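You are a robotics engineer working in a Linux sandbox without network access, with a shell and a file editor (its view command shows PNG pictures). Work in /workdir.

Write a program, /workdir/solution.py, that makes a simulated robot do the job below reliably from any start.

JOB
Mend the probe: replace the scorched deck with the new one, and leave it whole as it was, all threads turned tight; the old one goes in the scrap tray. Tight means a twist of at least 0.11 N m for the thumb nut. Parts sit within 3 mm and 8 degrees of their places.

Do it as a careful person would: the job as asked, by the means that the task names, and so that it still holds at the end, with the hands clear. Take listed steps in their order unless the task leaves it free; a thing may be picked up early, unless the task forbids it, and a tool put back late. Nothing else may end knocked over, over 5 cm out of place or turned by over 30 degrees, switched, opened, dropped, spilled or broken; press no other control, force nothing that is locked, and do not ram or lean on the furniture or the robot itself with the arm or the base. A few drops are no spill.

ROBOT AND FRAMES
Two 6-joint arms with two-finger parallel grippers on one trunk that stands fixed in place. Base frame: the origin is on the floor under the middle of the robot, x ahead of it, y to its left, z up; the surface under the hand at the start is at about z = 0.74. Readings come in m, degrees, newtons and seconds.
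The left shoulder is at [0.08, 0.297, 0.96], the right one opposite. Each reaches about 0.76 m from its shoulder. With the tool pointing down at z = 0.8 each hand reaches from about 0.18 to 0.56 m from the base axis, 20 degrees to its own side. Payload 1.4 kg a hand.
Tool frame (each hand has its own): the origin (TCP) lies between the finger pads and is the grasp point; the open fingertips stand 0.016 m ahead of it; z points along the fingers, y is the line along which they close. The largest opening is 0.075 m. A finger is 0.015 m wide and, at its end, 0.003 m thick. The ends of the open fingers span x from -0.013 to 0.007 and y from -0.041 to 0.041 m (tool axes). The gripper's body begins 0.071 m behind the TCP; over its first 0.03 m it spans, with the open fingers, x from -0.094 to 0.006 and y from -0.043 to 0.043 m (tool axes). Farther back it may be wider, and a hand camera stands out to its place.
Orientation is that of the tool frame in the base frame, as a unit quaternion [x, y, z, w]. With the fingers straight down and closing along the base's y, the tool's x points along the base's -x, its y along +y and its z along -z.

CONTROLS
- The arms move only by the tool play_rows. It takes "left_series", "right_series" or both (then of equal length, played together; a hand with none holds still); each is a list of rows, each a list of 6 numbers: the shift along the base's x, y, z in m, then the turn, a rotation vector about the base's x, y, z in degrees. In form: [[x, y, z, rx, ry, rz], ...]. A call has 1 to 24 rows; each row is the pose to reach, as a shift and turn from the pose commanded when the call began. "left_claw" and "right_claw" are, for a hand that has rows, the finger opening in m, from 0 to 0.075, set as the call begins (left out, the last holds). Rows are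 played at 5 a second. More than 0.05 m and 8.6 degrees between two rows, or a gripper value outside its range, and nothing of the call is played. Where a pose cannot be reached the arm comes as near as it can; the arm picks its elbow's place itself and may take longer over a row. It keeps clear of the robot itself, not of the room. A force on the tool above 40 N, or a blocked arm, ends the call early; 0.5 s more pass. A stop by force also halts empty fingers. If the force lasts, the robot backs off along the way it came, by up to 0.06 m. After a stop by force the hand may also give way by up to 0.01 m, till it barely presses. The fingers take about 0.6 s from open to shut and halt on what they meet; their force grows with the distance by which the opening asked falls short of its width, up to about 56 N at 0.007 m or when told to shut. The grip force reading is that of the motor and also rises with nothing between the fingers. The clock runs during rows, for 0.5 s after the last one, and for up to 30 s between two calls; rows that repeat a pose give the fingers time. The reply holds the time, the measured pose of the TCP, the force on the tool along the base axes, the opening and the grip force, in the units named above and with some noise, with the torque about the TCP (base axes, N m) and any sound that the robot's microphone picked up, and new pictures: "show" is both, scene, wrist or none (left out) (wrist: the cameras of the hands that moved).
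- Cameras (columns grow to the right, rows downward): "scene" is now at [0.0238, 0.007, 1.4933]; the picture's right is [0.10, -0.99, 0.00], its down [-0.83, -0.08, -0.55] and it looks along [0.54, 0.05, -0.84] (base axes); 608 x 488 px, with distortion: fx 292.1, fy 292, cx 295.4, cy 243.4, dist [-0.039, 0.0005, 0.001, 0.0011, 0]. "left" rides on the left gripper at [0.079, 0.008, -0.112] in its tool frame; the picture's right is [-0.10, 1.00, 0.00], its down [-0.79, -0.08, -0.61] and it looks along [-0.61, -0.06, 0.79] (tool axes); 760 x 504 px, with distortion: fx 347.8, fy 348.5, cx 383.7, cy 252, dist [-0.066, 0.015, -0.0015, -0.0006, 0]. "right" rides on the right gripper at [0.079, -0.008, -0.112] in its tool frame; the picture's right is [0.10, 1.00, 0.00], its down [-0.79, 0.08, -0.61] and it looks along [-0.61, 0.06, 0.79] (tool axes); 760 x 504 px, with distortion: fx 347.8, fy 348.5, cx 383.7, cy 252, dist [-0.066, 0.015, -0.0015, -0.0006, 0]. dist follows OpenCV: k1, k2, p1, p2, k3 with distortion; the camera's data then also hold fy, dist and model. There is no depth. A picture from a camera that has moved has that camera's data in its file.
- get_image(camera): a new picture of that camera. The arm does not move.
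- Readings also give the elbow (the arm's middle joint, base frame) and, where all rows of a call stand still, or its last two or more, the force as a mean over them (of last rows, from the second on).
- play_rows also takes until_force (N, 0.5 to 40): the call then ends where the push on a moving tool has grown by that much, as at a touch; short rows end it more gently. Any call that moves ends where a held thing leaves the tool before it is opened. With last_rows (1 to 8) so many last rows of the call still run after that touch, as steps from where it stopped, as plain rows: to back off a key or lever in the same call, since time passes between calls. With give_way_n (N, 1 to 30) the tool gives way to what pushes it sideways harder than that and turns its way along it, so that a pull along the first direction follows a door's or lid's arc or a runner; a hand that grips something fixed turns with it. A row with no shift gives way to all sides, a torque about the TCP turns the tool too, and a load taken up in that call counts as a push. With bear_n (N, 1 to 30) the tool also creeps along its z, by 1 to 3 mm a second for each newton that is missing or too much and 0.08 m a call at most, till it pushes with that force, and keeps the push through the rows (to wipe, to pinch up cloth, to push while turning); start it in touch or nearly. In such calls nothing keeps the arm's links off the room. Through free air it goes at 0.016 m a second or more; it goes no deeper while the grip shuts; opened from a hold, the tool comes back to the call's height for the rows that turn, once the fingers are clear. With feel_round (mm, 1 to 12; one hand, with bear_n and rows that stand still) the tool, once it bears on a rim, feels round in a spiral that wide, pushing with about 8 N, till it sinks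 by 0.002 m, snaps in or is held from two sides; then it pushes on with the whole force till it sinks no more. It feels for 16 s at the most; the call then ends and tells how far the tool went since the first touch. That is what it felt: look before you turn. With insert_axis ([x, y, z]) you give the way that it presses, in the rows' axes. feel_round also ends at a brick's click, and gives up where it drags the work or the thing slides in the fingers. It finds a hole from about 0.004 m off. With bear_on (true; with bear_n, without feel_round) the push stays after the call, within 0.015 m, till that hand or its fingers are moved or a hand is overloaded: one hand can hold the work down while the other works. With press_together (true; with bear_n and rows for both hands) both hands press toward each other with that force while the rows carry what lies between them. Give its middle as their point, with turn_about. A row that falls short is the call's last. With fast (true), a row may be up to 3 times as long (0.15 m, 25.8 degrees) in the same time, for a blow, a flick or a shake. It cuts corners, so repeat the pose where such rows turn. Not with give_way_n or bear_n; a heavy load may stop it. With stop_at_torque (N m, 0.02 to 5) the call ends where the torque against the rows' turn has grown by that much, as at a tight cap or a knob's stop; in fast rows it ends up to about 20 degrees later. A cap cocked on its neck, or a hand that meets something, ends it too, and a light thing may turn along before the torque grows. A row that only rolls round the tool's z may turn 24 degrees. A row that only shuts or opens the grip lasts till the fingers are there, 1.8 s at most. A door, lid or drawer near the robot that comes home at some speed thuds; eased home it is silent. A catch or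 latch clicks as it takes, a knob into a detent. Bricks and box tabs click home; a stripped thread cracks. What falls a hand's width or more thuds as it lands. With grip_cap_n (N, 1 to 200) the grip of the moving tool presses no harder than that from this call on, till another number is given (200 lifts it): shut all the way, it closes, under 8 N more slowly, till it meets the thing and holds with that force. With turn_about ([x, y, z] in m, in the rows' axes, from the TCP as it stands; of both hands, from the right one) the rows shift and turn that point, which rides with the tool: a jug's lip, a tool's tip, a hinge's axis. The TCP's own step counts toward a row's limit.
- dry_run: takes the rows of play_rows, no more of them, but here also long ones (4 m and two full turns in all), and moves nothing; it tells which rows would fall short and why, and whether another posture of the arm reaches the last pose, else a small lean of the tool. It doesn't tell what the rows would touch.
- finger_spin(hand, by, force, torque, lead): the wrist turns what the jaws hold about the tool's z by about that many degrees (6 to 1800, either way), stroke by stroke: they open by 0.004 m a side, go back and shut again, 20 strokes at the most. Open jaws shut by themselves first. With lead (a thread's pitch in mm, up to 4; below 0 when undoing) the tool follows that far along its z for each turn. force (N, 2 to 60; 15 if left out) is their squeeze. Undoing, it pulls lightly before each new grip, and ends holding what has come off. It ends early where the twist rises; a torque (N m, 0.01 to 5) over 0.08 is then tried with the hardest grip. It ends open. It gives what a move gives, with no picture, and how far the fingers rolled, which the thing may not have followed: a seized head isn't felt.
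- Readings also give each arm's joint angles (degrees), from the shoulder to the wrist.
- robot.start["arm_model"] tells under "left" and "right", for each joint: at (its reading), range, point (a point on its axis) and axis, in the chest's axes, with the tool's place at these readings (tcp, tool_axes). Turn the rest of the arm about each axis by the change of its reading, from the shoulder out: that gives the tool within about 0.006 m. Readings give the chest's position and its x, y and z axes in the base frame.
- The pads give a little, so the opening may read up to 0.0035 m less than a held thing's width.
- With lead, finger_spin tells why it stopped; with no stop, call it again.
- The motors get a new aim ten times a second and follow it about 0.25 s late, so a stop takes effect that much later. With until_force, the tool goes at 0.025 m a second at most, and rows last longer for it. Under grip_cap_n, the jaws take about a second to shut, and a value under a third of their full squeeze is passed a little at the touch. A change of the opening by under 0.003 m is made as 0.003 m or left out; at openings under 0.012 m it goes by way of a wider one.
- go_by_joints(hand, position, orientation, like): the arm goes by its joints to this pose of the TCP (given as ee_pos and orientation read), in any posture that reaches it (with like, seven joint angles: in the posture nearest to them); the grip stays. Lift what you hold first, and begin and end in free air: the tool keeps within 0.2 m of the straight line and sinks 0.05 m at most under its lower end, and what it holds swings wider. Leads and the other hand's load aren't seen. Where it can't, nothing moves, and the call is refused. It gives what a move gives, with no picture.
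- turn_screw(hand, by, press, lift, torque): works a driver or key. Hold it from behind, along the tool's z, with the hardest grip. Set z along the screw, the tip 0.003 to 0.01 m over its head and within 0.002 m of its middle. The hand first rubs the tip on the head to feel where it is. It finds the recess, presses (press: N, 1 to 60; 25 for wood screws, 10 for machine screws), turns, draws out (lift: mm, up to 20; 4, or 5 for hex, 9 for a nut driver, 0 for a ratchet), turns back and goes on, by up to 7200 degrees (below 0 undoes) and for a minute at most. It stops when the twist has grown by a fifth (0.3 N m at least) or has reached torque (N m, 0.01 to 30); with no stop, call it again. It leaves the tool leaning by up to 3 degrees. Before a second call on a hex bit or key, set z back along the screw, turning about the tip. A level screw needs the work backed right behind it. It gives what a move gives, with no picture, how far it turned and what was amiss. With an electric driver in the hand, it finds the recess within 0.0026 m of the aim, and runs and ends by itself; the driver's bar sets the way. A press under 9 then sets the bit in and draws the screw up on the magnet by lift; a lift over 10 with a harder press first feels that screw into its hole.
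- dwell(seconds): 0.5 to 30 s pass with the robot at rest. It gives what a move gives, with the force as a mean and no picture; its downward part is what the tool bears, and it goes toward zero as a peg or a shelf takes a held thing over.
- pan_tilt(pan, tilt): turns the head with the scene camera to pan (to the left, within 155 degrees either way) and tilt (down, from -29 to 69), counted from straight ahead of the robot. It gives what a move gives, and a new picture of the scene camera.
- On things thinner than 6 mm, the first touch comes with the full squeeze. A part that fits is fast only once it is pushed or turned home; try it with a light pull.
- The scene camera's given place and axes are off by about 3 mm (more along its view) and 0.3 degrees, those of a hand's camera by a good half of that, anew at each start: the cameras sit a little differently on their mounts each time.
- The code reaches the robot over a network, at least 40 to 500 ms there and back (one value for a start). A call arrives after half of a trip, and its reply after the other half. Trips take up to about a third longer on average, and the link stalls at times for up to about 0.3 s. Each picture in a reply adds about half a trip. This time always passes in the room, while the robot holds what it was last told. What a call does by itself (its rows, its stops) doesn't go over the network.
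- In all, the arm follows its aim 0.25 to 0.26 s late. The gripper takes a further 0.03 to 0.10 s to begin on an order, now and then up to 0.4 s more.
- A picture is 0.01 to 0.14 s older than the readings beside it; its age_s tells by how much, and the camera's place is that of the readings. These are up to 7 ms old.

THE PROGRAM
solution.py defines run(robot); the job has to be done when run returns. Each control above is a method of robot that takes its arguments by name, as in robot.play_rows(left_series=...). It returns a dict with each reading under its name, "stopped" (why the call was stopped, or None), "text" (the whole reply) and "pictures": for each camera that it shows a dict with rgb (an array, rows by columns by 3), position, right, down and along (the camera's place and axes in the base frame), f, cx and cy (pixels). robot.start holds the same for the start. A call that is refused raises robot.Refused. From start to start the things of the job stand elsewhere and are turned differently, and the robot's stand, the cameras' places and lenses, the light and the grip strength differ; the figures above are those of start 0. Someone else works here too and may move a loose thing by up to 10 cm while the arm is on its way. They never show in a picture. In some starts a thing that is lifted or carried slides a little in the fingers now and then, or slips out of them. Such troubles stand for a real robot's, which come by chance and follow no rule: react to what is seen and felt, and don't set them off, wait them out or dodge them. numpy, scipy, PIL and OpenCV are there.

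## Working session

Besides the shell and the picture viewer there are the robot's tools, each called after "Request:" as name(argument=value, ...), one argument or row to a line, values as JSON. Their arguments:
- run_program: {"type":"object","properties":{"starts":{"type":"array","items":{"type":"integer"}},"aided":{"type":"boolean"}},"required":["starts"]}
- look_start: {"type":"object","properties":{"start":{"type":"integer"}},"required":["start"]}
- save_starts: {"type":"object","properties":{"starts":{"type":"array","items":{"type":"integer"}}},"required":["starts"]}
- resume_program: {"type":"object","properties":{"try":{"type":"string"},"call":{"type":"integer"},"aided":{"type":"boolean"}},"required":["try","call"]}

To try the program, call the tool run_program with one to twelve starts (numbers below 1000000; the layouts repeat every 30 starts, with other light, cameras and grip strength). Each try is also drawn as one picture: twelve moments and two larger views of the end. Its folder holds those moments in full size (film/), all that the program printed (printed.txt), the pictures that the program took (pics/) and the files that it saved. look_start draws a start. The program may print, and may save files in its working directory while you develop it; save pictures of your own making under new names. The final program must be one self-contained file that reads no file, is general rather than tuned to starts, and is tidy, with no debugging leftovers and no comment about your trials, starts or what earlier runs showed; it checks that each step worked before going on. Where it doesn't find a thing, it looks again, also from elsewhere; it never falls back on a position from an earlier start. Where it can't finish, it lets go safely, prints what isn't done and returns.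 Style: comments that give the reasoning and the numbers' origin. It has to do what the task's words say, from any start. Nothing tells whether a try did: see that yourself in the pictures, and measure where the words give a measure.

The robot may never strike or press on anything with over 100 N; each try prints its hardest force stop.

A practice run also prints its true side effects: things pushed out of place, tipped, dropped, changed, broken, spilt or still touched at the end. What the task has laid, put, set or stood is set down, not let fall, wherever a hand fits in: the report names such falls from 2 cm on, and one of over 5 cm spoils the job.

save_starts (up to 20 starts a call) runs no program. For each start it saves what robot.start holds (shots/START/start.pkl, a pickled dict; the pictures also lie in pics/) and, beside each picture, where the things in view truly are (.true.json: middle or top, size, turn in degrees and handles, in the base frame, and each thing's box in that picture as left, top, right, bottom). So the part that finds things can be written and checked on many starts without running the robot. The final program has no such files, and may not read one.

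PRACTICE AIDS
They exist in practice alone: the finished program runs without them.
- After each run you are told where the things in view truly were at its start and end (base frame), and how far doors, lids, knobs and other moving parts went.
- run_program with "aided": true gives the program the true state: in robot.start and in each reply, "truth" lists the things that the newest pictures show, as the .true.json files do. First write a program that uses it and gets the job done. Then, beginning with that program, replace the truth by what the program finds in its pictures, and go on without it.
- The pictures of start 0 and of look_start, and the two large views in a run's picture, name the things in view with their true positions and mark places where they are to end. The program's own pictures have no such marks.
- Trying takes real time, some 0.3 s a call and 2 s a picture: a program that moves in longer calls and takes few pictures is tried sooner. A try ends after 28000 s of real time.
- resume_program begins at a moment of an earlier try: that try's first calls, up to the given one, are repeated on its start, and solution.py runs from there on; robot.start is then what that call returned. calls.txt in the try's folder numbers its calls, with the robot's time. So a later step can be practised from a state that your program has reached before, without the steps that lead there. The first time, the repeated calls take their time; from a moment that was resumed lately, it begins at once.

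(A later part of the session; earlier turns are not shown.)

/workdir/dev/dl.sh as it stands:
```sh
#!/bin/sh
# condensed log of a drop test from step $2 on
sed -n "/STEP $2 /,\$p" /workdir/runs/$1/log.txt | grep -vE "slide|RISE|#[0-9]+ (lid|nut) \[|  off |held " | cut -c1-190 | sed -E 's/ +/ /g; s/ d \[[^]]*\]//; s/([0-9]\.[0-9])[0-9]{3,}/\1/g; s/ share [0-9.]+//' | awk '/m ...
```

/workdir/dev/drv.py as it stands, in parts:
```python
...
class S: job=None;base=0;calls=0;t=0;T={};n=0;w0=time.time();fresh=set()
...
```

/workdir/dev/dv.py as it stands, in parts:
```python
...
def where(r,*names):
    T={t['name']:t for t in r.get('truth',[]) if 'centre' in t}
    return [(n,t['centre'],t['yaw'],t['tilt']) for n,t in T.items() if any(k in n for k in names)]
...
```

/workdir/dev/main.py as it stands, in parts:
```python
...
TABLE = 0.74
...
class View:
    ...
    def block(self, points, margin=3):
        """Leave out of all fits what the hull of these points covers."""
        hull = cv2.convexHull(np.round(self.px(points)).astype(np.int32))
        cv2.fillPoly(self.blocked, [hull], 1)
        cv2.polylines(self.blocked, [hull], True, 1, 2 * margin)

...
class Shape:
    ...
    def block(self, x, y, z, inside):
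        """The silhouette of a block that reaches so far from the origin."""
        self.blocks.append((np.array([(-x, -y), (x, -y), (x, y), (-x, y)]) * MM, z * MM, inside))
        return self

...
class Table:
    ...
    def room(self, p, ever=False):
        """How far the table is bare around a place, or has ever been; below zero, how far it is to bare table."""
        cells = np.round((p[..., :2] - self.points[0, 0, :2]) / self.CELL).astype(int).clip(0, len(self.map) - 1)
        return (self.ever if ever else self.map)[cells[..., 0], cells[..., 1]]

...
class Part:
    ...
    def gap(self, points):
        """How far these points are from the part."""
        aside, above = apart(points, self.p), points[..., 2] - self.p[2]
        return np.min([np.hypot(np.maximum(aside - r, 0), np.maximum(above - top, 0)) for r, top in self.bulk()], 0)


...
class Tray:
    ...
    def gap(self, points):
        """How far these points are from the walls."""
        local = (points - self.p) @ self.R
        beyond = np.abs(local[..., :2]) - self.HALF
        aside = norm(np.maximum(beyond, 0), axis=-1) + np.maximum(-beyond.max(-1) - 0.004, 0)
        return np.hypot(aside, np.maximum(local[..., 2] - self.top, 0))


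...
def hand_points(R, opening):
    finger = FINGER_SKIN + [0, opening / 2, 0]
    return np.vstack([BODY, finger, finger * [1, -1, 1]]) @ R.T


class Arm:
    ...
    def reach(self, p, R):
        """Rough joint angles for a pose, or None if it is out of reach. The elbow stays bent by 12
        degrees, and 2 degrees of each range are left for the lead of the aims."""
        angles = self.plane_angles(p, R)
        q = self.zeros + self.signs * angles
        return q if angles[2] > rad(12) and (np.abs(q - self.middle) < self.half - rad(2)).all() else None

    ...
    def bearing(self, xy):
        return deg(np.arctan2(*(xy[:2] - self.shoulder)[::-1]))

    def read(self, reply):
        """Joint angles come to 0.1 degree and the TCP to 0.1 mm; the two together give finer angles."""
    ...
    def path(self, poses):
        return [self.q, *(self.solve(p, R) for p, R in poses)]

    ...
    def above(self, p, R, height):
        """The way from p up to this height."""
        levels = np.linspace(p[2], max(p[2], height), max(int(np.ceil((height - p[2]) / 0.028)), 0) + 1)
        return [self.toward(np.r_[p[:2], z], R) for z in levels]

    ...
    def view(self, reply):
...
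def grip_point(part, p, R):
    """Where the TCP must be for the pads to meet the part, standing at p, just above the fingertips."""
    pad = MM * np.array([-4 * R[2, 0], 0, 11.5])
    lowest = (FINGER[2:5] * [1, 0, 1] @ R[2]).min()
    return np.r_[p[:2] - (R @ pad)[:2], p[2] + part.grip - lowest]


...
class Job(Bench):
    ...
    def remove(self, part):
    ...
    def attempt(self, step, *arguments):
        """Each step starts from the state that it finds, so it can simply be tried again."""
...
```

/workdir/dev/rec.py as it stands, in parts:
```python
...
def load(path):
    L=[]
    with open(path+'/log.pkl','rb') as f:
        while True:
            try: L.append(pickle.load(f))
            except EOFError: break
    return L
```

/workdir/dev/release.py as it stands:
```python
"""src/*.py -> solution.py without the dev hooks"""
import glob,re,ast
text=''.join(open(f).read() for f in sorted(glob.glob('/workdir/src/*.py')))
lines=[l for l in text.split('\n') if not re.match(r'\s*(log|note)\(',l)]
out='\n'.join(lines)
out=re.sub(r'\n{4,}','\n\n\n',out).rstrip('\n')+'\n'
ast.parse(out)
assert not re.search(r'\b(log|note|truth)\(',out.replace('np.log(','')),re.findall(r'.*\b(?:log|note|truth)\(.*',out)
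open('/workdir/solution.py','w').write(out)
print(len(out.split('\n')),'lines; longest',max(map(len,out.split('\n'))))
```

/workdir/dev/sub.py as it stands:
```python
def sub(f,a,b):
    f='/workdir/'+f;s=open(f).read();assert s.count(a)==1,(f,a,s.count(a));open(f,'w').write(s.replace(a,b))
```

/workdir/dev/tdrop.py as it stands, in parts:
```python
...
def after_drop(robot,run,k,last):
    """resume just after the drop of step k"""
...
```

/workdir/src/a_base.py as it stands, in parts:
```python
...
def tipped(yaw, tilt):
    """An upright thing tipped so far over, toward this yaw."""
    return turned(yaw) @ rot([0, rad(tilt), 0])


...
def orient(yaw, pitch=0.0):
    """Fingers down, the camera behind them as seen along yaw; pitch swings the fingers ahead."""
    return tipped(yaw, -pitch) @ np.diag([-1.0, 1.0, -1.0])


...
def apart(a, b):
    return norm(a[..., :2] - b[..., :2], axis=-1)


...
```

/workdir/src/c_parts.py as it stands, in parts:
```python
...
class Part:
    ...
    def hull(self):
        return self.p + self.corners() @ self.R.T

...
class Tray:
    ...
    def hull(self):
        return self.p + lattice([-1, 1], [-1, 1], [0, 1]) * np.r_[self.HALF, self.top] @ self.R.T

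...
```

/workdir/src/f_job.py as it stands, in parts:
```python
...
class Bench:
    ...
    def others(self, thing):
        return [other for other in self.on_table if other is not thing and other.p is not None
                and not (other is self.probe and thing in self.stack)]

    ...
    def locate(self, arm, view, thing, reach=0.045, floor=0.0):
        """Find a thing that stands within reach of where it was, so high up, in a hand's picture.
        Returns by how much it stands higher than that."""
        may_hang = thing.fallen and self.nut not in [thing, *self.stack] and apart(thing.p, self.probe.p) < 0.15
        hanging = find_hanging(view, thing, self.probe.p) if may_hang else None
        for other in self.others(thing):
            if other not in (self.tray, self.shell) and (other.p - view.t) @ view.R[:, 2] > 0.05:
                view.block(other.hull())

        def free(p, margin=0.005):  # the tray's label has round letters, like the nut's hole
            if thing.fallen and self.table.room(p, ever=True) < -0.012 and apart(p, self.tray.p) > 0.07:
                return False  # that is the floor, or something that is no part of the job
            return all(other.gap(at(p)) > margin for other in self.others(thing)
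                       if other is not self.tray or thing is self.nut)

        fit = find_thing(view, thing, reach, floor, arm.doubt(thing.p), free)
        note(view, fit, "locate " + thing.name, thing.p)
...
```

Request:
resume_program(
  try="058_start3008",
  call=122,
  aided=true,
)

```text
start 3008: the program ran to its end; ended at 332 s after 17 calls; force stops 0; side effects: none; picture: runs/061_start3008/film.png
truly, at the start (base frame, m): probe base middle [0.461, 0.229, 0.802], turned -179.0 degrees; new deck middle [0.301, 0.181, 0.749], turned -120.0 degrees; camera deck middle [0.461, 0.229, 0.797], turned -179.0 degrees; compass deck middle [0.461, 0.229, 0.815], turned -179.0 degrees; radio deck middle [0.461, 0.229, 0.833], turned -179.0 degrees; probe shell middle [0.461, 0.229, 0.806], turned -179.0 degrees; probe lid middle [0.461, 0.229, 0.847], turned -179.0 degrees; thumb nut middle [0.461, 0.229, 0.859], turned -179.0 degrees; scorched deck middle [0.461, 0.229, 0.779], turned -179.0 degrees; scrap tray top [0.585, 0.107, 0.744], turned 88.0 degrees; main spar middle [0.59, 0.497, 0.759], turned 0.0 degrees; scrap tray middle [0.585, 0.107, 0.752], turned 88.0 degrees; rear spar middle [0.59, 0.533, 0.758], turned 0.0 degrees; servo rib middle [0.518, 0.594, 0.761], turned -90.0 degrees; spar rest middle [0.59, 0.515, 0.747], turned 0.0 degrees
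truly, at the end (base frame, m): probe base middle [0.349, 0.317, 0.802], turned -177.0 degrees; new deck middle [0.301, 0.181, 0.749], turned -120.0 degrees; camera deck middle [0.349, 0.317, 0.797], turned -178.0 degrees; compass deck middle [0.349, 0.317, 0.815], turned -179.0 degrees; radio deck middle [0.349, 0.317, 0.833], turned -179.0 degrees; probe shell middle [0.498, 0.307, 0.776], turned -134.0 degrees; probe lid middle [0.404, 0.237, 0.745], turned 170.0 degrees; thumb nut middle [0.321, 0.37, 0.747], turned 116.0 degrees; scorched deck middle [0.349, 0.317, 0.779], turned -177.0 degrees; scrap tray top [0.585, 0.107, 0.744], turned 88.0 degrees; main spar middle [0.59, 0.497, 0.759], turned 0.0 degrees; scrap tray middle [0.585, 0.107, 0.752], turned 88.0 degrees; spar rest middle [0.59, 0.515, 0.747], turned 0.0 degrees; rear spar middle [0.59, 0.533, 0.758], turned 0.0 degrees; leaflet middle [0.821, 0.221, 0.873], turned -87.0 degrees; rib holder middle [0.522, 0.655, 0.748], turned -90.0 degrees
recovered shell [0.5  0.31 0.74] False []
```

```bash
cd /workdir && for r in 059_start3006 060_start3007 061_start3008; do echo == $r; grep -vE "slide|RISE|  off |held " runs/$r/log.txt | cut -c1-190 | sed -E 's/ +/ /g; s/ d \[[^]]*\]//; s/([0-9]\.[0-9][0-9])[0-9]{3,}/\1/g' | grep -E "dropped|hanging|merit|RIGHT|LAY|DRAG|TROUBLE" | head -14; done
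cat > solution.py <<'E'
import sys; sys.path.insert(0,'/workdir/dev'); import tdrop
def run(robot): tdrop.run(robot,last=19)
E
```

```text
== 059_start3006
[123 322] #103 dropped lid [348.7 261.1 841.6] tilt 0.5 yaw 0 good 0.44 share 1.00 | true err [3. 6. 9.] yaw 140 tilt 58
[123 322] merit 0.44
[125 324] #104 hanging lid [348.3 257.4 861.2] tilt 57.6 yaw -103 good 0.93 share 1.00 | true err [ 2. 2. 28.] yaw 37 tilt 58
[125 324] merits -0.30 0.56 0.93
[125 324] RIGHT lid left 68.03 27 [346.17 253.72 856.35] [-0.42 -0.73 0.54] cost 1.8
[126 328] #107 hanging lid [349.6 259.2 860.6] tilt 54.1 yaw -104 good 0.90 share 1.00 | true err [ 4. 4. 28.] yaw 36 tilt 58
[126 328] merits -0.30 0.90 0.90
[127 330] #110 hanging lid [349. 258.6 861. ] tilt 57.1 yaw -120 good 0.95 share 1.00 | true err [ 3. 4. 28.] yaw 20 tilt 58
[127 330] merits -0.30 0.98 0.95
[129 334] #113 hanging lid [348.7 258.5 861.3] tilt 56.7 yaw -102 good 0.96 share 1.00 | true err [ 3. 4. 28.] yaw 38 tilt 58
[129 334] merits -0.30 0.98 0.96
[133 340] #116 hanging lid [348.9 258. 861.5] tilt 57.1 yaw -102 good 0.96 share 1.00 | true err [ 3. 3. 28.] yaw 38 tilt 58
[133 340] merits -0.30 0.96 0.96
[134 343] LAY lid left 0 -30.21 -30.21 [275. 380. 740.] cost 0.7
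== 060_start3007
[165 395] #128 dropped compass deck [358.6 305.5 799.1] tilt 0.2 yaw -0 good 0.55 share 1.00 | true err [ -33. -165. 61.] yaw 77 tilt 12
[165 395] merit 0.25
[165 395] #129 dropped compass deck [364.2 303.8 834.2] tilt 0.0 yaw 0 good 0.21 share 1.00 | true err [ -28. -167. 96.] yaw 77 tilt 12
[165 395] merit -0.09
[167 397] #130 hanging compass deck [366. 303.2 860.4] tilt 72.7 yaw 90 good 0.29 share 1.00 | true err [ -26. -168. 122.] yaw 167 tilt 12
[167 397] merits -0.30 -0.30 0.00
[167 397] #133 hanging compass deck [365. 304.5 861.8] tilt 50.7 yaw -90 good 0.43 share 0.28 | true err [ -27. -166. 124.] yaw -13 tilt 12
[167 397] merits 0.54 0.84 0.00
[167 397] RIGHT compass deck left 8.43 0 [391.83 471.54 741.45] [0.17 0.13 0.98] cost 0.1
[168 404] merits 0.61 0.99 0.00
[169 406] merits 0.53 0.97 0.00
[171 408] merits 0.55 0.96 0.00
[172 410] LAY compass deck left 0 11.75 11.75 [515. 455. 740.] cost 0.6
[177 419] merits 0.99 0.85 0.00
== 061_start3008
[96 301] #66 dropped shell [349.6 317.2 764.9] tilt 0.5 yaw -0 good 0.43 share 1.00 | true err [ 20. -18. -37.] yaw 172 tilt 38
[96 301] merit 0.43
[96 301] #67 dropped shell [348. 322. 832.6] tilt 0.5 yaw 0 good 0.34 share 1.00 | true err [ 18. -13. 31.] yaw 172 tilt 38
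[96 301] merit 0.34
[98 304] #68 hanging shell [344.7 321.2 827.8] tilt 38.2 yaw 136 good 0.68 share 0.92 | true err [ 15. -14. 26.] yaw -52 tilt 38
[98 304] merits 0.36 0.40 0.68
[98 304] RIGHT shell left -51.60 49 [328.95 336.91 801.03] [-0.44 0.44 0.79] cost 1.0
[100 310] #71 hanging shell [345.5 321.3 827.3] tilt 37.8 yaw 135 good 0.73 share 1.00 | true err [ 15. -14. 25.] yaw -53 tilt 38
[100 310] merits 0.00 0.74 0.73
[101 314] #74 hanging shell [345.7 320.5 827.1] tilt 37.9 yaw 136 good 0.69 share 0.97 | true err [ 16. -14. 25.] yaw -52 tilt 38
[101 314] merits 0.00 0.69 0.69
[103 318] #77 hanging shell [346. 320.3 826.8] tilt 37.6 yaw 136 good 0.66 share 0.96 | true err [ 16. -15. 25.] yaw -52 tilt 38
[103 318] merits 0.00 0.72 0.66
[104 322] LAY shell left 0 11.14 11.14 [500. 305. 740.] cost 0.8
```

Request:
run_program(
  starts=[3010,3011,3012,3013,3014,3015],
  aided=true,
)

```text
start 3010: the program ran to its end; ended at 258 s after 116 calls; force stops 0; side effects: none; picture: runs/062_start3010/film.png
truly, at the start (base frame, m): probe base middle [0.559, 0.286, 0.802], turned -137.0 degrees; new deck middle [0.4, 0.199, 0.749], turned -44.0 degrees; camera deck middle [0.559, 0.286, 0.797], turned -137.0 degrees; compass deck middle [0.559, 0.286, 0.815], turned -137.0 degrees; radio deck middle [0.559, 0.286, 0.833], turned -137.0 degrees; probe shell middle [0.559, 0.286, 0.806], turned -137.0 degrees; probe lid middle [0.559, 0.286, 0.847], turned -137.0 degrees; thumb nut middle [0.559, 0.286, 0.859], turned -137.0 degrees; scorched deck middle [0.559, 0.286, 0.779], turned -137.0 degrees; scrap tray top [0.496, -0.015, 0.744], turned -175.0 degrees; scrap tray middle [0.496, -0.015, 0.752], turned -175.0 degrees; main spar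 middle [0.59, 0.497, 0.759], turned 0.0 degrees; rear spar middle [0.59, 0.533, 0.758], turned 0.0 degrees; servo rib middle [0.518, 0.594, 0.761], turned -90.0 degrees; spar rest middle [0.59, 0.515, 0.747], turned 0.0 degrees; wing rib middle [0.517, 0.647, 0.76], turned -90.0 degrees
truly, at the end (base frame, m): probe base middle [0.348, 0.35, 0.802], turned -135.0 degrees; new deck middle [0.4, 0.199, 0.749], turned -44.0 degrees; camera deck middle [0.348, 0.349, 0.797], turned -135.0 degrees; compass deck middle [0.348, 0.349, 0.815], turned -135.0 degrees; radio deck middle [0.348, 0.349, 0.833], turned -137.0 degrees; probe shell middle [0.252, 0.408, 0.769], turned -144.0 degrees; probe lid middle [0.435, 0.327, 0.745], turned -128.0 degrees; thumb nut middle [0.331, 0.443, 0.747], turned -60.0 degrees; scorched deck middle [0.348, 0.349, 0.779], turned -135.0 degrees; scrap tray top [0.496, -0.015, 0.744], turned -175.0 degrees; main spar middle [0.59, 0.497, 0.759], turned 0.0 degrees; servo rib middle [0.518, 0.594, 0.761], turned -90.0 degrees; rear spar middle [0.59, 0.533, 0.758], turned 0.0 degrees; wing rib middle [0.517, 0.647, 0.76], turned -90.0 degrees; spar rest middle [0.59, 0.515, 0.747], turned 0.0 degrees
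FAIL after 3 drops: 8 take off the shell the shell lies where no hand can get at it [('shell', 90)]

start 3011: the program ran to its end; ended at 907 s after 252 calls; force stops 0; side effects: none; picture: runs/062_start3011/film.png
truly, at the start (base frame, m): probe base middle [0.498, 0.262, 0.802], turned -56.0 degrees; new deck middle [0.396, 0.298, 0.749], turned 33.0 degrees; camera deck middle [0.498, 0.262, 0.797], turned -56.0 degrees; compass deck middle [0.498, 0.262, 0.815], turned -56.0 degrees; radio deck middle [0.498, 0.262, 0.833], turned -56.0 degrees; probe shell middle [0.498, 0.262, 0.806], turned -56.0 degrees; probe lid middle [0.498, 0.262, 0.847], turned -56.0 degrees; thumb nut middle [0.498, 0.262, 0.859], turned -56.0 degrees; scorched deck middle [0.498, 0.262, 0.779], turned -56.0 degrees; scrap tray top [0.55, 0.06, 0.744], turned -90.0 degrees; scrap tray middle [0.55, 0.06, 0.752], turned -90.0 degrees; main spar middle [0.54, 0.547, 0.759], turned 0.0 degrees; rear spar middle [0.54, 0.583, 0.758], turned 0.0 degrees
truly, at the end (base frame, m): probe base middle [0.334, 0.172, 0.802], turned -51.0 degrees; new deck middle [0.396, 0.298, 0.749], turned 33.0 degrees; camera deck middle [0.333, 0.173, 0.797], turned -51.0 degrees; compass deck middle [0.493, 0.29, 0.731], turned -176.0 degrees; radio deck middle [0.419, 0.086, 0.749], turned -64.0 degrees; probe shell middle [0.392, 0.137, 0.776], turned -52.0 degrees; probe lid middle [0.338, 0.07, 0.745], turned -65.0 degrees; thumb nut middle [0.338, 0.129, 0.747], turned 27.0 degrees; scorched deck middle [0.333, 0.172, 0.779], turned -51.0 degrees; scrap tray top [0.55, 0.06, 0.744], turned -90.0 degrees; scrap tray middle [0.55, 0.06, 0.752], turned -90.0 degrees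; main spar middle [0.54, 0.547, 0.759], turned 0.0 degrees; spar rest middle [0.54, 0.565, 0.747], turned 0.0 degrees; rear spar middle [0.54, 0.583, 0.758], turned 0.0 degrees; leaflet middle [0.736, 0.236, 0.873], turned -84.0 degrees; servo rib middle [0.468, 0.644, 0.761], turned -90.0 degrees
FAIL after 5 drops: 10 take off the compass deck the compass deck is not where it was [('compass deck', 69)]

start 3012: the program ran to its end; ended at 758 s after 286 calls; force stops 0; side effects: none; picture: runs/062_start3012/film.png
truly, at the start (base frame, m): probe base middle [0.542, 0.29, 0.802], turned -44.0 degrees; new deck middle [0.361, 0.133, 0.749], turned -140.0 degrees; camera deck middle [0.542, 0.29, 0.797], turned -44.0 degrees; compass deck middle [0.542, 0.29, 0.815], turned -44.0 degrees; radio deck middle [0.542, 0.29, 0.833], turned -44.0 degrees; probe shell middle [0.542, 0.29, 0.806], turned -44.0 degrees; probe lid middle [0.542, 0.29, 0.847], turned -44.0 degrees; thumb nut middle [0.542, 0.29, 0.859], turned -44.0 degrees; scorched deck middle [0.542, 0.29, 0.779], turned -44.0 degrees; scrap tray top [0.544, 0.084, 0.744], turned 51.0 degrees; scrap tray middle [0.544, 0.084, 0.752], turned 51.0 degrees
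truly, at the end (base frame, m): 
FAIL after 6 drops: 11 take off the camera deck the camera deck lies where no hand can get at it [('shell', 170), ('lid', 180)]

start 3013: the program ran to its end; ended at 1277 s after 551 calls; force stops 0; side effects: probe burnt was dropped, not set down; picture: runs/062_start3013/film.png
truly, at the start (base frame, m): probe base middle [0.487, 0.176, 0.802], turned -64.0 degrees; new deck middle [0.422, -0.019, 0.749], turned -158.0 degrees; camera deck middle [0.487, 0.176, 0.797], turned -64.0 degrees; compass deck middle [0.487, 0.176, 0.815], turned -64.0 degrees; radio deck middle [0.487, 0.176, 0.833], turned -64.0 degrees; probe shell middle [0.487, 0.176, 0.806], turned -64.0 degrees; probe lid middle [0.487, 0.176, 0.847], turned -64.0 degrees; thumb nut middle [0.487, 0.176, 0.859], turned -64.0 degrees; scorched deck middle [0.487, 0.176, 0.779], turned -64.0 degrees; scrap tray top [0.55, -0.14, 0.744], turned -90.0 degrees; main spar middle [0.54, 0.347, 0.759], turned 0.0 degrees; rear spar middle [0.54, 0.383, 0.758], turned 0.0 degrees; servo rib middle [0.468, 0.444, 0.761], turned -90.0 degrees; spar rest middle [0.54, 0.365, 0.747], turned 0.0 degrees; scrap tray middle [0.55, -0.14, 0.752], turned -90.0 degrees; wing rib middle [0.467, 0.497, 0.76], turned -90.0 degrees
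truly, at the end (base frame, m): probe base middle [0.334, 0.203, 0.802], turned -60.0 degrees; new deck middle [0.333, 0.203, 0.779], turned -60.0 degrees; camera deck middle [0.333, 0.203, 0.797], turned -59.0 degrees; compass deck middle [0.333, 0.203, 0.815], turned -60.0 degrees; radio deck middle [0.333, 0.203, 0.833], turned -59.0 degrees; probe shell middle [0.332, 0.202, 0.806], turned -97.0 degrees; probe lid middle [0.333, 0.203, 0.847], turned 53.0 degrees; thumb nut middle [0.326, 0.247, 0.747], turned -164.0 degrees; scorched deck middle [0.297, 0.009, 0.749], turned -91.0 degrees; scrap tray top [0.55, -0.14, 0.744], turned -90.0 degrees; main spar middle [0.537, 0.347, 0.759], turned -1.0 degrees; rear spar middle [0.54, 0.383, 0.758], turned -1.0 degrees; spar rest middle [0.54, 0.365, 0.747], turned -1.0 degrees; rib holder middle [0.472, 0.505, 0.748], turned -90.0 degrees; wing rib middle [0.472, 0.534, 0.762], turned -90.0 degrees
FAIL after 15 drops: 19 put on the nut the nut is not where it was []

start 3014: the program ran to its end; ended at 419 s after 178 calls; force stops 0; side effects: none; picture: runs/062_start3014/film.png
truly, at the start (base frame, m): probe base middle [0.521, 0.164, 0.802], turned -34.0 degrees; new deck middle [0.419, 0.236, 0.749], turned -148.0 degrees; camera deck middle [0.521, 0.164, 0.797], turned -34.0 degrees; compass deck middle [0.521, 0.164, 0.815], turned -34.0 degrees; radio deck middle [0.521, 0.164, 0.833], turned -34.0 degrees; probe shell middle [0.521, 0.164, 0.806], turned -34.0 degrees; probe lid middle [0.521, 0.164, 0.847], turned -34.0 degrees; thumb nut middle [0.521, 0.164, 0.859], turned -34.0 degrees; scorched deck middle [0.521, 0.164, 0.779], turned -34.0 degrees; scrap tray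 top [0.55, 0.01, 0.744], turned -90.0 degrees; scrap tray middle [0.55, 0.01, 0.752], turned -90.0 degrees; main spar middle [0.54, 0.497, 0.759], turned 0.0 degrees; rear spar middle [0.54, 0.533, 0.758], turned 0.0 degrees; spar rest middle [0.54, 0.515, 0.747], turned 0.0 degrees
truly, at the end (base frame, m): probe base middle [0.288, 0.145, 0.802], turned -29.0 degrees; new deck middle [0.419, 0.236, 0.749], turned -148.0 degrees; camera deck middle [0.287, 0.145, 0.797], turned -27.0 degrees; compass deck middle [0.342, 0.131, 0.821], turned -24.0 degrees; radio deck middle [0.333, 0.254, 0.749], turned 1.0 degrees; probe shell middle [0.343, 0.105, 0.776], turned -29.0 degrees; probe lid middle [0.295, 0.038, 0.745], turned -42.0 degrees; thumb nut middle [0.286, 0.084, 0.747], turned 103.0 degrees; scorched deck middle [0.287, 0.145, 0.779], turned -29.0 degrees; scrap tray top [0.55, 0.01, 0.744], turned -90.0 degrees; scrap tray middle [0.55, 0.01, 0.752], turned -90.0 degrees; main spar middle [0.54, 0.497, 0.759], turned 0.0 degrees; rear spar middle [0.54, 0.533, 0.758], turned 0.0 degrees; spar rest middle [0.54, 0.515, 0.747], turned 0.0 degrees
FAIL after 5 drops: 10 take off the compass deck the compass deck lies where no hand can get at it []

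start 3015: the program ran to its end; ended at 498 s after 207 calls; force stops 0; side effects: none; picture: runs/062_start3015/film.png
truly, at the start (base frame, m): probe base middle [0.528, 0.197, 0.802], turned -122.0 degrees; new deck middle [0.656, 0.177, 0.749], turned -179.0 degrees; camera deck middle [0.528, 0.197, 0.797], turned -122.0 degrees; compass deck middle [0.528, 0.197, 0.815], turned -122.0 degrees; radio deck middle [0.528, 0.197, 0.833], turned -122.0 degrees; probe shell middle [0.528, 0.197, 0.806], turned -122.0 degrees; probe lid middle [0.528, 0.197, 0.847], turned -122.0 degrees; thumb nut middle [0.528, 0.197, 0.859], turned -122.0 degrees; scorched deck middle [0.528, 0.197, 0.779], turned -122.0 degrees; scrap tray top [0.607, -0.002, 0.744], turned 81.0 degrees; scrap tray middle [0.607, -0.002, 0.752], turned 81.0 degrees
truly, at the end (base frame, m): probe base middle [0.333, 0.218, 0.802], turned -119.0 degrees; new deck middle [0.38, 0.097, 0.749], turned -155.0 degrees; camera deck middle [0.333, 0.217, 0.797], turned -119.0 degrees; compass deck middle [0.333, 0.217, 0.815], turned -119.0 degrees; radio deck middle [0.372, 0.657, 0.738], turned 102.0 degrees; probe shell middle [0.414, 0.195, 0.776], turned -119.0 degrees; probe lid middle [0.294, 0.266, 0.745], turned -135.0 degrees; thumb nut middle [0.338, 0.441, 0.747], turned -49.0 degrees; scorched deck middle [0.333, 0.218, 0.779], turned -119.0 degrees; scrap tray top [0.607, -0.002, 0.744], turned 81.0 degrees; wing rib middle [0.617, 0.597, 0.76], turned -90.0 degrees; wing rib middle [0.622, 0.634, 0.762], turned -90.0 degrees; wing rib middle [0.614, 0.671, 0.759], turned -90.0 degrees; servo rib middle [0.618, 0.544, 0.761], turned -90.0 degrees; rib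 holder middle [0.622, 0.605, 0.748], turned -90.0 degrees; rear spar middle [0.69, 0.483, 0.758], turned 0.0 degrees
FAIL after 5 drops: 9 take off the radio deck the radio deck is not where it was [('radio deck', 80)]
```

```bash
cd /workdir && for s in 3010 3011 3012 3013 3014 3015; do echo == $s; grep -E "DROP|TROUBLE|FAIL" runs/062_start$s/log.txt | grep -v "on purpose" | cut -c1-170 | sed -E 's/ +/ /g' | tail -9 | uniq -f2; done; ls runs/062_start3011/pics | tail -12
```

```text
== 3010
[64 165] DROP nut [326.93 437.45 894.59] gaps []
[81 193] DROP lid [418.27 325.67 899.85] gaps [('probe', 17)]
[101 229] DROP shell [325.36 378.16 895.96] gaps [('probe', -23)]
[108 242] TROUBLE the shell lies where no hand can get at it
[116 258] FAIL the shell lies where no hand can get at it
== 3011
[101 285] DROP shell [390.31 134.89 899.92] gaps [('probe', 10), ('nut', 12)]
[121 335] DROP radio deck [416.41 77.24 898.95] gaps [('shell', 8)]
[144 392] DROP compass deck [363.44 170.31 898.65] gaps [('probe', -24), ('nut', 14), ('shell', -8)]
[172 519] TROUBLE the compass deck is not where it was
[252 906] FAIL the compass deck is not where it was
== 3012
[156 373] TROUBLE the radio deck is not where it was
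[199 471] DROP compass deck [336.59 252.69 896.72] gaps [('probe', 7), ('nut', 19)]
[218 510] DROP camera deck [389.42 312.3 900.26] gaps [('probe', -25), ('nut', 13), ('lid', 19)]
[239 581] TROUBLE the camera deck is not where it was
[253 633] TROUBLE the camera deck lies where no hand can get at it
[265 680] TROUBLE the camera deck is not where it was
[286 758] TROUBLE the camera deck lies where no hand can get at it
[286 758] FAIL the camera deck lies where no hand can get at it
== 3013
[423 980] DROP shell [451.33 125.61 858.47] gaps []
[462 1060] DROP lid [333.72 197.97 895.08] gaps [('probe', -29)]
[519 1188] DROP nut [324.52 245.32 895.09] gaps [('probe', 3)]
[531 1215] TROUBLE the nut is not where it was
[551 1276] FAIL the nut is not where it was
== 3014
[104 242] DROP shell [341.05 105.96 901.31] gaps [('probe', 10), ('nut', 20)]
[123 277] DROP radio deck [294.89 253.01 897.14] gaps []
[141 308] DROP compass deck [338.86 130.94 901.68] gaps [('probe', 1), ('shell', -25)]
[154 343] TROUBLE the compass deck is not where it was
[173 403] TROUBLE the compass deck lies where no hand can get at it
[178 419] FAIL the compass deck lies where no hand can get at it
== 3015
[138 336] DROP lid [335.99 240.94 898.18] gaps [('probe', -29)]
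[160 382] DROP shell [408.09 197.39 901.07] gaps []
[178 417] DROP radio deck [336.87 228.42 896.3 ] gaps [('probe', -25), ('lid', 3)]
[189 443] TROUBLE the radio deck is not where it was
[207 498] FAIL the radio deck is not where it was
290_left.json
290_left.png
291_left.json
291_left.png
292_left.json
292_left.png
294_scene.json
294_scene.png
295_left.json
295_left.png
296_left.json
296_left.png
```

```bash
cd /workdir && cat mont.py; ls runs/062_start3011/pics/*.png | sed -n '60,80p' | xargs -n1 basename | tr '\n' ' '; echo; dev/dl.sh 062_start3011 10 | sed -n '/DROP/,$p' | head -24;  echo; dev/dl.sh 062_start3010 8 | sed -n '/DROP/,$p' | head -14; echo; dev/dl.sh 062_start3013 19 | sed -n '/DROP/,$p' | head -24
```

```text
import sys
from PIL import Image
out=sys.argv[1]; cols=int(sys.argv[2]); sc=float(sys.argv[3]); fs=sys.argv[4:]
ims=[Image.open(f).convert('RGB') for f in fs]
ims=[i.resize((int(i.width*sc),int(i.height*sc)),Image.LANCZOS) for i in ims]
w=max(i.width for i in ims);h=max(i.height for i in ims)
W=Image.new('RGB',(w*cols,h*((len(ims)+cols-1)//cols)))
for k,i in enumerate(ims): W.paste(i,((k%cols)*w,(k//cols)*h))
W.save(out)
144_left.png 147_left.png 148_left.png 149_left.png 150_left.png 152_left.png 160_left.png 162_left.png 165_left.png 168_left.png 169_left.png 173_left.png 174_left.png 175_left.png 176_left.png 178_left.png 187_left.png 188_left.png 191_scene.png 192_left.png 193_left.png 
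[144 392] DROP compass deck [363.44 170.31 898.65] gaps [('probe', -24), ('nut', 14), ('shell', -8)]
[146 398] TROUBLE dropped on purpose
[151 406] #122 dropped compass deck [330.3 171. 801.9] tilt 0.3 yaw 0 good 0.49 | true err [-62. -51. 108.] yaw 176 tilt 69
[151 406] merit 0.19
[151 406] #123 dropped compass deck [336.4 167.1 837.3] tilt 0.1 yaw 0 good 0.28 | true err [-56. -55. 143.] yaw 176 tilt 69
[151 406] merit -0.02
[152 408] #124 hanging compass deck [333.4 168.2 860.3] tilt 65.8 yaw 59 good 0.42 | true err [-59. -55. 166.] yaw -125 tilt 69
[152 408] #125 locate compass deck [396.3 194.7 740.2] tilt 0.1 yaw -0 good 0.23 | true err [ 4. -28. 46.] yaw 176 tilt 69
[152 408] #126 fallen compass deck [374.9 214.9 764.4] tilt 81.2 yaw -55 good 0.40 | true err [-17. -8. 70.] yaw 121 tilt 69
   m 0.23 0.40 0.00
[152 408] #127 hanging compass deck [333. 170.1 861. ] tilt 55.0 yaw 30 good 0.00 | true err [-59. -53. 167.] yaw -154 tilt 69
[152 408] #128 locate compass deck [386.8 225.5 739.7] tilt 0.0 yaw 0 good 0.18 | true err [-5. 3. 46.] yaw 176 tilt 69
[152 408] #129 fallen compass deck [374.9 214.9 764.4] tilt 81.2 yaw -55 good 0.40 | true err [-17. -8. 70.] yaw 121 tilt 69
   m 0.18 0.40 0.00
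[154 416] survey compass deck [(array([408.64, 210.39]), np.float64(0.48)), (array([691.28, 353.48]), np.float64(0.29)), (array([167.42, 390.94]), np.float64(0.23))]
[154 416] #130 survey compass deck [408.6 210.4 739.9] d None tilt 0.0 yaw 0 good 0.48 | true err [ 15. -14. 46.] yaw 176 tilt 69
[154 416] STRAYS [array([383.85, 231.26]), array([322.22, 100. ])]
[155 419] #131 hanging compass deck [337.2 171.9 861.6] tilt 50.7 yaw 31 good 0.47 | true err [-58. -52. 168.] yaw -153 tilt 69
[155 419] #132 locate compass deck [388.9 227.5 739.9] tilt 0.0 yaw -0 good 0.24 | true err [-6. 3. 46.] yaw 176 tilt 69
[155 419] #133 fallen compass deck [396.5 212.1 764.9] tilt 99.5 yaw -76 good 0.39 | true err [ 2. -12. 71.] yaw 100 tilt 69
   m 0.24 0.39 0.00
[155 419] #134 hanging compass deck [333. 170.1 861. ] tilt 55.0 yaw -120 good 0.00 | true err [-62. -54. 167.] yaw 56 tilt 69
[155 419] #135 locate compass deck [388.9 227.5 739.9] tilt 0.0 yaw -0 good 0.24 | true err [-6. 3. 46.] yaw 176 tilt 69
[155 419] #136 fallen compass deck [427.1 146. 764.9] tilt 90.2 yaw 57 good 0.54 | true err [ 32. -78. 71.] yaw -127 tilt 69

[101 229] DROP shell [325.36 378.16 895.96] gaps [('probe', -23)]
[103 235] TROUBLE dropped on purpose
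[107 241] #77 dropped shell [349.4 350.6 765.5] tilt 0.7 yaw -0 good 0.34 | true err [ 97. -57. 36.] yaw 144 tilt 90
[107 241] merit 0.34
[107 241] #78 dropped shell [346.7 352.3 831.6] tilt 0.8 yaw 0 good 0.21 | true err [ 95. -56. 103.] yaw 144 tilt 90
[107 241] merit 0.21
[108 242] #79 hanging shell [344.6 349.4 825.3] tilt 40.6 yaw -169 good 0.32 | true err [ 93. -59. 96.] yaw -25 tilt 90
[108 242] #80 locate shell [287.9 415.8 738.6] tilt 0.4 yaw -0 good 0.23 | true err [36. 8. 10.] yaw 144 tilt 90
[108 242] #81 fallen shell [272.2 381.6 770.4] tilt 89.5 yaw 124 good 0.88 | true err [ 20. -26. 41.] yaw -92 tilt 90
   m 0.23 0.88 0.00
[108 242] TROUBLE the shell lies where no hand can get at it
[110 246] #82 hanging shell [337.6 347.9 828.5] tilt 38.9 yaw -118 good 0.54 | true err [ 86. -60. 99.] yaw 26 tilt 90
[110 246] #83 locate shell [231.1 405.3 741.6] tilt 0.3 yaw 0 good 0.30 | true err [-21. -3. 13.] yaw 144 tilt 90
[110 246] #84 fallen shell [271.9 380.1 770.3] tilt 89.5 yaw 123 good 0.91 | true err [ 20. -28. 41.] yaw -93 tilt 90

[519 1188] DROP nut [324.52 245.32 895.09] gaps [('probe', 3)]
[520 1190] !! ['heard: thud'] None
[521 1192] TROUBLE dropped on purpose
[526 1200] #414 dropped nut [337.4 202.9 860. ] tilt 0.1 yaw 0 good 0.23 | true err [ 11. -44. 120.] yaw 164 tilt 0
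[526 1200] merit 0.09
[527 1202] #415 locate nut [325.8 246.1 738.2] tilt 0.1 yaw -0 good 0.79 | true err [-0. -1. -2.] yaw 164 tilt 0
[527 1202] #416 fallen nut [325.6 246.1 753.6] tilt 179.9 yaw 180 good 0.45 | true err [-0. -1. 14.] yaw -16 tilt 0
   m 0.95 0.71 0.00
[527 1202] RIGHT nut left -70 49 [325.82 246.14 738.73] [0. 0. 1.] cost 4.5
[528 1208] #417 locate nut [324.7 247.7 741.9] tilt 0.2 yaw -21 good 0.73 | true err [-1. 1. 2.] yaw 143 tilt 0
[528 1208] #418 fallen nut [324.8 247.5 755.3] tilt 180.0 yaw -176 good 0.39 | true err [-1. 0. 15.] yaw -12 tilt 0
   m 0.89 0.66 0.00
[528 1208] PICK nut left -70 49 [324.68 247.73 741.84] cost 6.4
[530 1214] #419 locate nut [325.1 248.4 741.7] tilt 0.1 yaw -21 good 0.76 | true err [-1. 1. 2.] yaw 143 tilt 0
[531 1215] #420 locate nut [325.9 250.1 738.3] tilt 0.4 yaw -21 good 0.51 | true err [-0. 3. -2.] yaw 143 tilt 0
[531 1215] TROUBLE the nut is not where it was
[534 1223] #421 locate nut [324.3 245.4 739.8] tilt 0.1 yaw -21 good 0.88 | true err [-2. -2. -0.] yaw 143 tilt 0
[534 1223] PICK nut left -70 49 [324.34 245.43 739.75] cost 7.2
[535 1228] #422 locate nut [325. 247.7 741.3] tilt 0.1 yaw -21 good 0.70 | true err [-1. 1. 1.] yaw 143 tilt 0
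[536 1230] #423 locate nut [324.2 248.4 739.2] tilt 0.2 yaw -21 good 0.57 | true err [-2. 1. -1.] yaw 143 tilt 0
[536 1230] TROUBLE the nut is not where it was
[539 1238] #424 locate nut [324.9 246.1 739.5] tilt 0.1 yaw -21 good 0.90 | true err [-1. -1. -0.] yaw 143 tilt 0
[539 1238] PICK nut left -70 49 [324.93 246.09 739.52] cost 7.3
[540 1244] #425 locate nut [324.7 248.5 741.7] tilt 0.1 yaw -21 good 0.67 | true err [-1. 1. 2.] yaw 143 tilt 0
```

```bash
cd /workdir && R=runs/062_start3011/pics; python3 mont.py /tmp/m.png 2 0.9 $R/187_left.png $R/188_left.png $R/192_left.png runs/062_start3015/pics/$(ls runs/062_start3015/pics | grep left.png | tail -1); cd runs/062_start3013/v; python3 /workdir/mont.py /tmp/m2.png 4 1 415.jpg 417.jpg 419.jpg 420.jpg
```

```text
(no output)
```

View /tmp/m.png

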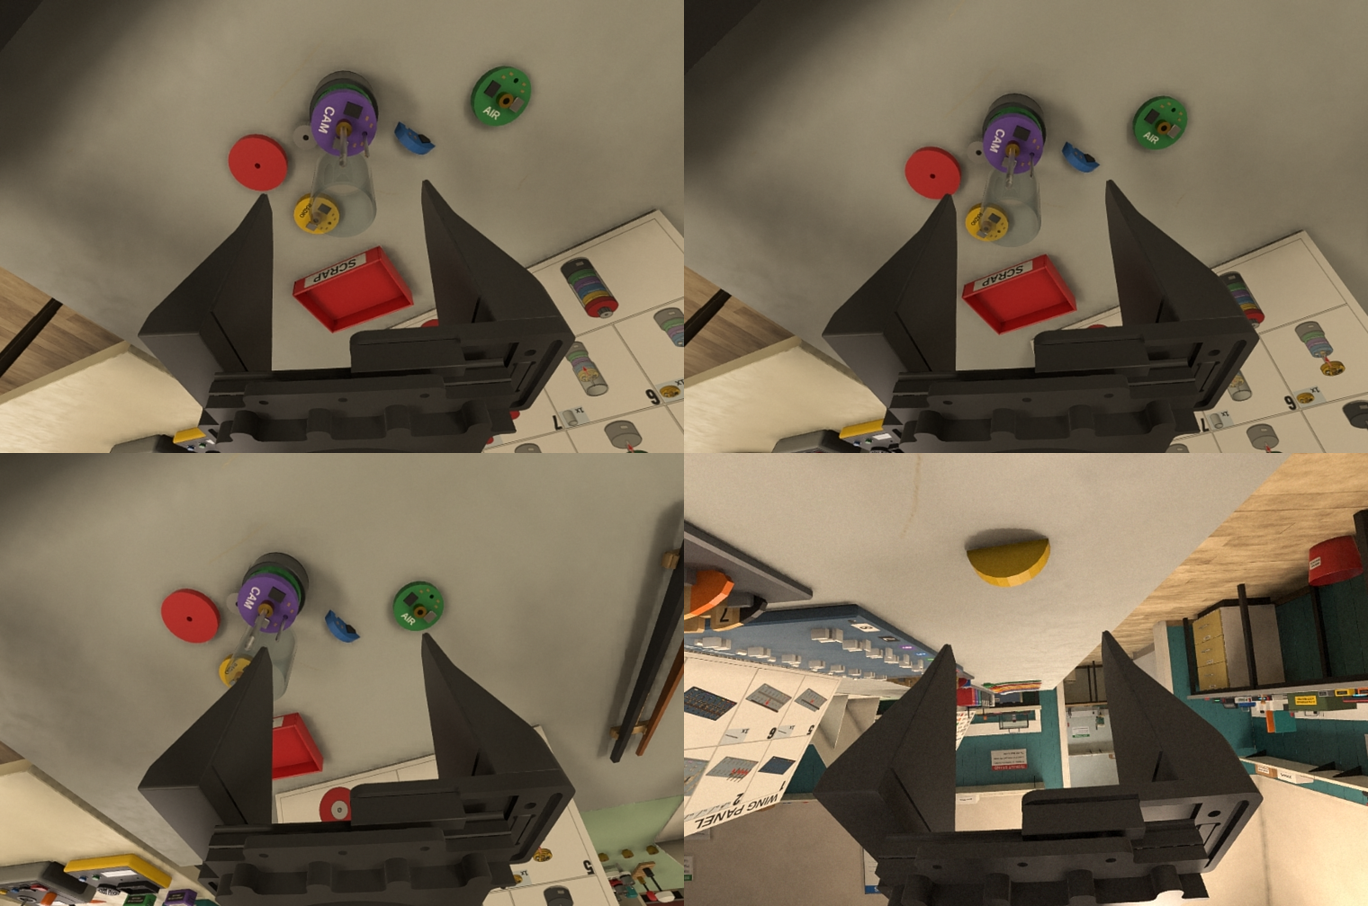

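View /tmp/m2.png

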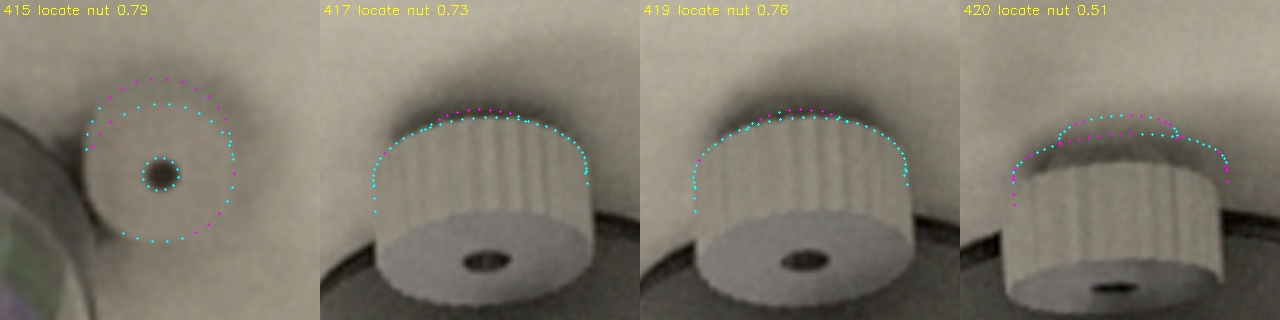

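```bash
cd /workdir && PYTHONPATH=dev:$PYTHONPATH python3 - <<'E'
from sub import sub
sub('src/f_job.py','''        for other in self.others(thing):
            if other not in (self.tray, self.shell) and (other.p - view.t) @ view.R[:, 2] > 0.05:
                view.block(other.hull())
''','''        # Other things may hide it or be taken for it; those behind it do neither once its place is well known.
        farthest = np.inf if reach > 0.02 else apart(thing.p, view.t) + thing.radius
        for other in self.others(thing):
            if (other not in (self.tray, self.shell) and (other.p - view.t) @ view.R[:, 2] > 0.05
                    and apart(other.p, view.t) - other.radius < farthest):
                view.block(other.hull())
''')
E
./build.sh
cat > solution.py <<'E'
import sys,os; sys.path.insert(0,'/workdir/dev'); import tdrop,drv
def run(robot):
    tdrop.after_drop(robot,'062_start3013',19,0)
    job=drv.S.job
    try: job.attempt(job.refit,job.nut);print('nut on')
    except drv.Trouble as e: print('FAIL',e)
E
cat > /tmp/t.py <<'E'
import sys; sys.path.insert(0,'/workdir/dev')
from drv import *
job,_,_=pickle.load(open('/workdir/runs/062_start3010/st/8.pkl','rb'))
sh=job.shell;job.stack.remove(sh);job.on_table.append(sh);sh.fallen=True
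sh.R=tipped(124,90);sh.p=np.array([.272,.381,.769])
foot=sh.foot(sh.p,sh.R);arm=job.worker
print(foot,arm.bearing(foot),job.table.room(foot))
for heading in (124,-56):
  for pitch in (-32,0,27,49):
    R=orient(heading,pitch);tcp=grip_point(sh,foot,R);q=arm.reach(tcp,R)
    way=np.array(arm.above(tcp,R,TABLE+.17+.046));pts=way[:,None]+hand_points(R,sh.opening)
    tt=(pts[...,0]-arm.shoulder[0]-np.where(pts[...,2]<.87,.11,.075));k=np.unravel_index(tt.argmin(),tt.shape)
    print(heading,pitch,q is not None,'trunk %.3f'%tt.min(),pts[k],'things',[(o.name,round(o.gap(pts).min(),3)) for o in job.others(sh) if o.gap(pts).min()<.02])
E
python3 /tmp/t.py
```

```text
[0.25 0.41 0.71] 30.555612162115725 0.055
124 -32 True trunk -0.052 [0.13 0.52 0.85] things []
124 0 True trunk -0.028 [0.15 0.45 0.83] things []
124 27 True trunk 0.004 [0.18 0.43 0.87] things [('probe', np.float64(0.0))]
124 49 False trunk 0.028 [0.21 0.37 0.86] things [('probe', np.float64(0.001))]
-56 -32 True trunk 0.035 [0.21 0.35 0.84] things [('probe', np.float64(0.0))]
-56 0 True trunk 0.014 [0.19 0.38 0.84] things [('probe', np.float64(0.0))]
-56 27 True trunk -0.027 [0.15 0.52 0.85] things []
-56 49 False trunk -0.037 [0.14 0.53 0.79] things []
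```

Request:
resume_program(
  try="062_start3013",
  call=521,
  aided=true,
)

```text
start 3013: the program ran to its end; ended at 1281 s after 43 calls; force stops 0; side effects: probe burnt was dropped, not set down; picture: runs/063_start3013/film.png
truly, at the start (base frame, m): probe base middle [0.487, 0.176, 0.802], turned -64.0 degrees; new deck middle [0.422, -0.019, 0.749], turned -158.0 degrees; camera deck middle [0.487, 0.176, 0.797], turned -64.0 degrees; compass deck middle [0.487, 0.176, 0.815], turned -64.0 degrees; radio deck middle [0.487, 0.176, 0.833], turned -64.0 degrees; probe shell middle [0.487, 0.176, 0.806], turned -64.0 degrees; probe lid middle [0.487, 0.176, 0.847], turned -64.0 degrees; thumb nut middle [0.487, 0.176, 0.859], turned -64.0 degrees; scorched deck middle [0.487, 0.176, 0.779], turned -64.0 degrees; scrap tray top [0.55, -0.14, 0.744], turned -90.0 degrees; main spar middle [0.54, 0.347, 0.759], turned 0.0 degrees; rear spar middle [0.54, 0.383, 0.758], turned 0.0 degrees; servo rib middle [0.468, 0.444, 0.761], turned -90.0 degrees; spar rest middle [0.54, 0.365, 0.747], turned 0.0 degrees; scrap tray middle [0.55, -0.14, 0.752], turned -90.0 degrees; wing rib middle [0.467, 0.497, 0.76], turned -90.0 degrees
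truly, at the end (base frame, m): probe base middle [0.334, 0.203, 0.802], turned -60.0 degrees; new deck middle [0.333, 0.202, 0.779], turned -60.0 degrees; camera deck middle [0.333, 0.202, 0.797], turned -59.0 degrees; compass deck middle [0.333, 0.203, 0.815], turned -60.0 degrees; radio deck middle [0.333, 0.202, 0.833], turned -59.0 degrees; probe shell middle [0.332, 0.202, 0.806], turned -97.0 degrees; probe lid middle [0.333, 0.203, 0.847], turned 53.0 degrees; thumb nut middle [0.334, 0.203, 0.864], turned -81.0 degrees; scorched deck middle [0.297, 0.009, 0.749], turned -91.0 degrees; scrap tray top [0.55, -0.14, 0.744], turned -90.0 degrees; main spar middle [0.537, 0.347, 0.759], turned -1.0 degrees; rear spar middle [0.54, 0.383, 0.758], turned -1.0 degrees; spar rest middle [0.54, 0.365, 0.747], turned -1.0 degrees; servo rib middle [0.468, 0.444, 0.761], turned -90.0 degrees; wing rib middle [0.467, 0.497, 0.76], turned -90.0 degrees; rib holder middle [0.472, 0.505, 0.748], turned -90.0 degrees
recovered nut [0.32 0.25 0.74] False []
nut on
```

```bash
cd /workdir && rm -rf src_058 && cp -r src src_064 && python3 dev/release.py && cp solution.py dev/release_064.py && awk 'length>120' solution.py; grep -nEi "start [0-9]|trial|earlier run|run [0-9]|truth|debug|open\(|pickle|TODO" solution.py; python3 - <<'E'
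import ast,collections
src=open('/workdir/solution.py').read();t=ast.parse(src)
used=collections.Counter()
for n in ast.walk(t):
    if isinstance(n,ast.Name) and isinstance(n.ctx,ast.Load): used[n.id]+=1
    if isinstance(n,ast.Attribute) and isinstance(n.ctx,ast.Load): used[n.attr]+=1
for n in ast.walk(t):
    if isinstance(n,(ast.FunctionDef,ast.ClassDef)) and not used[n.name] and not n.name.startswith('__'): print('unused def',n.name)
    if isinstance(n,ast.Attribute) and isinstance(n.ctx,ast.Store) and not used[n.attr]: print('unused attr',n.attr)
    if isinstance(n,ast.FunctionDef):
        st={m.id for m in ast.walk(n) if isinstance(m,ast.Name) and isinstance(m.ctx,ast.Store)}|{a.arg for a in n.args.args}
        ld={m.id for m in ast.walk(n) if isinstance(m,ast.Name) and isinstance(m.ctx,ast.Load)}
        u=st-ld-{'_','self'}
        if u: print('unused in',n.name,u)
for n in t.body:
    if isinstance(n,ast.Assign):
        for m in ast.walk(n.targets[0]):
            if isinstance(m,ast.Name) and not used[m.id]: print('unused const',m.id)
E
```

```text
2079 lines; longest 119
unused in anyhow {'twist', 'pitch', 'arm'}
unused def run
unused in shape {'marks'}
unused in candidates {'floor'}
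unused in shape {'marks'}
unused in candidates {'floor'}
unused in merit {'view'}
unused in goal {'twist'}
```

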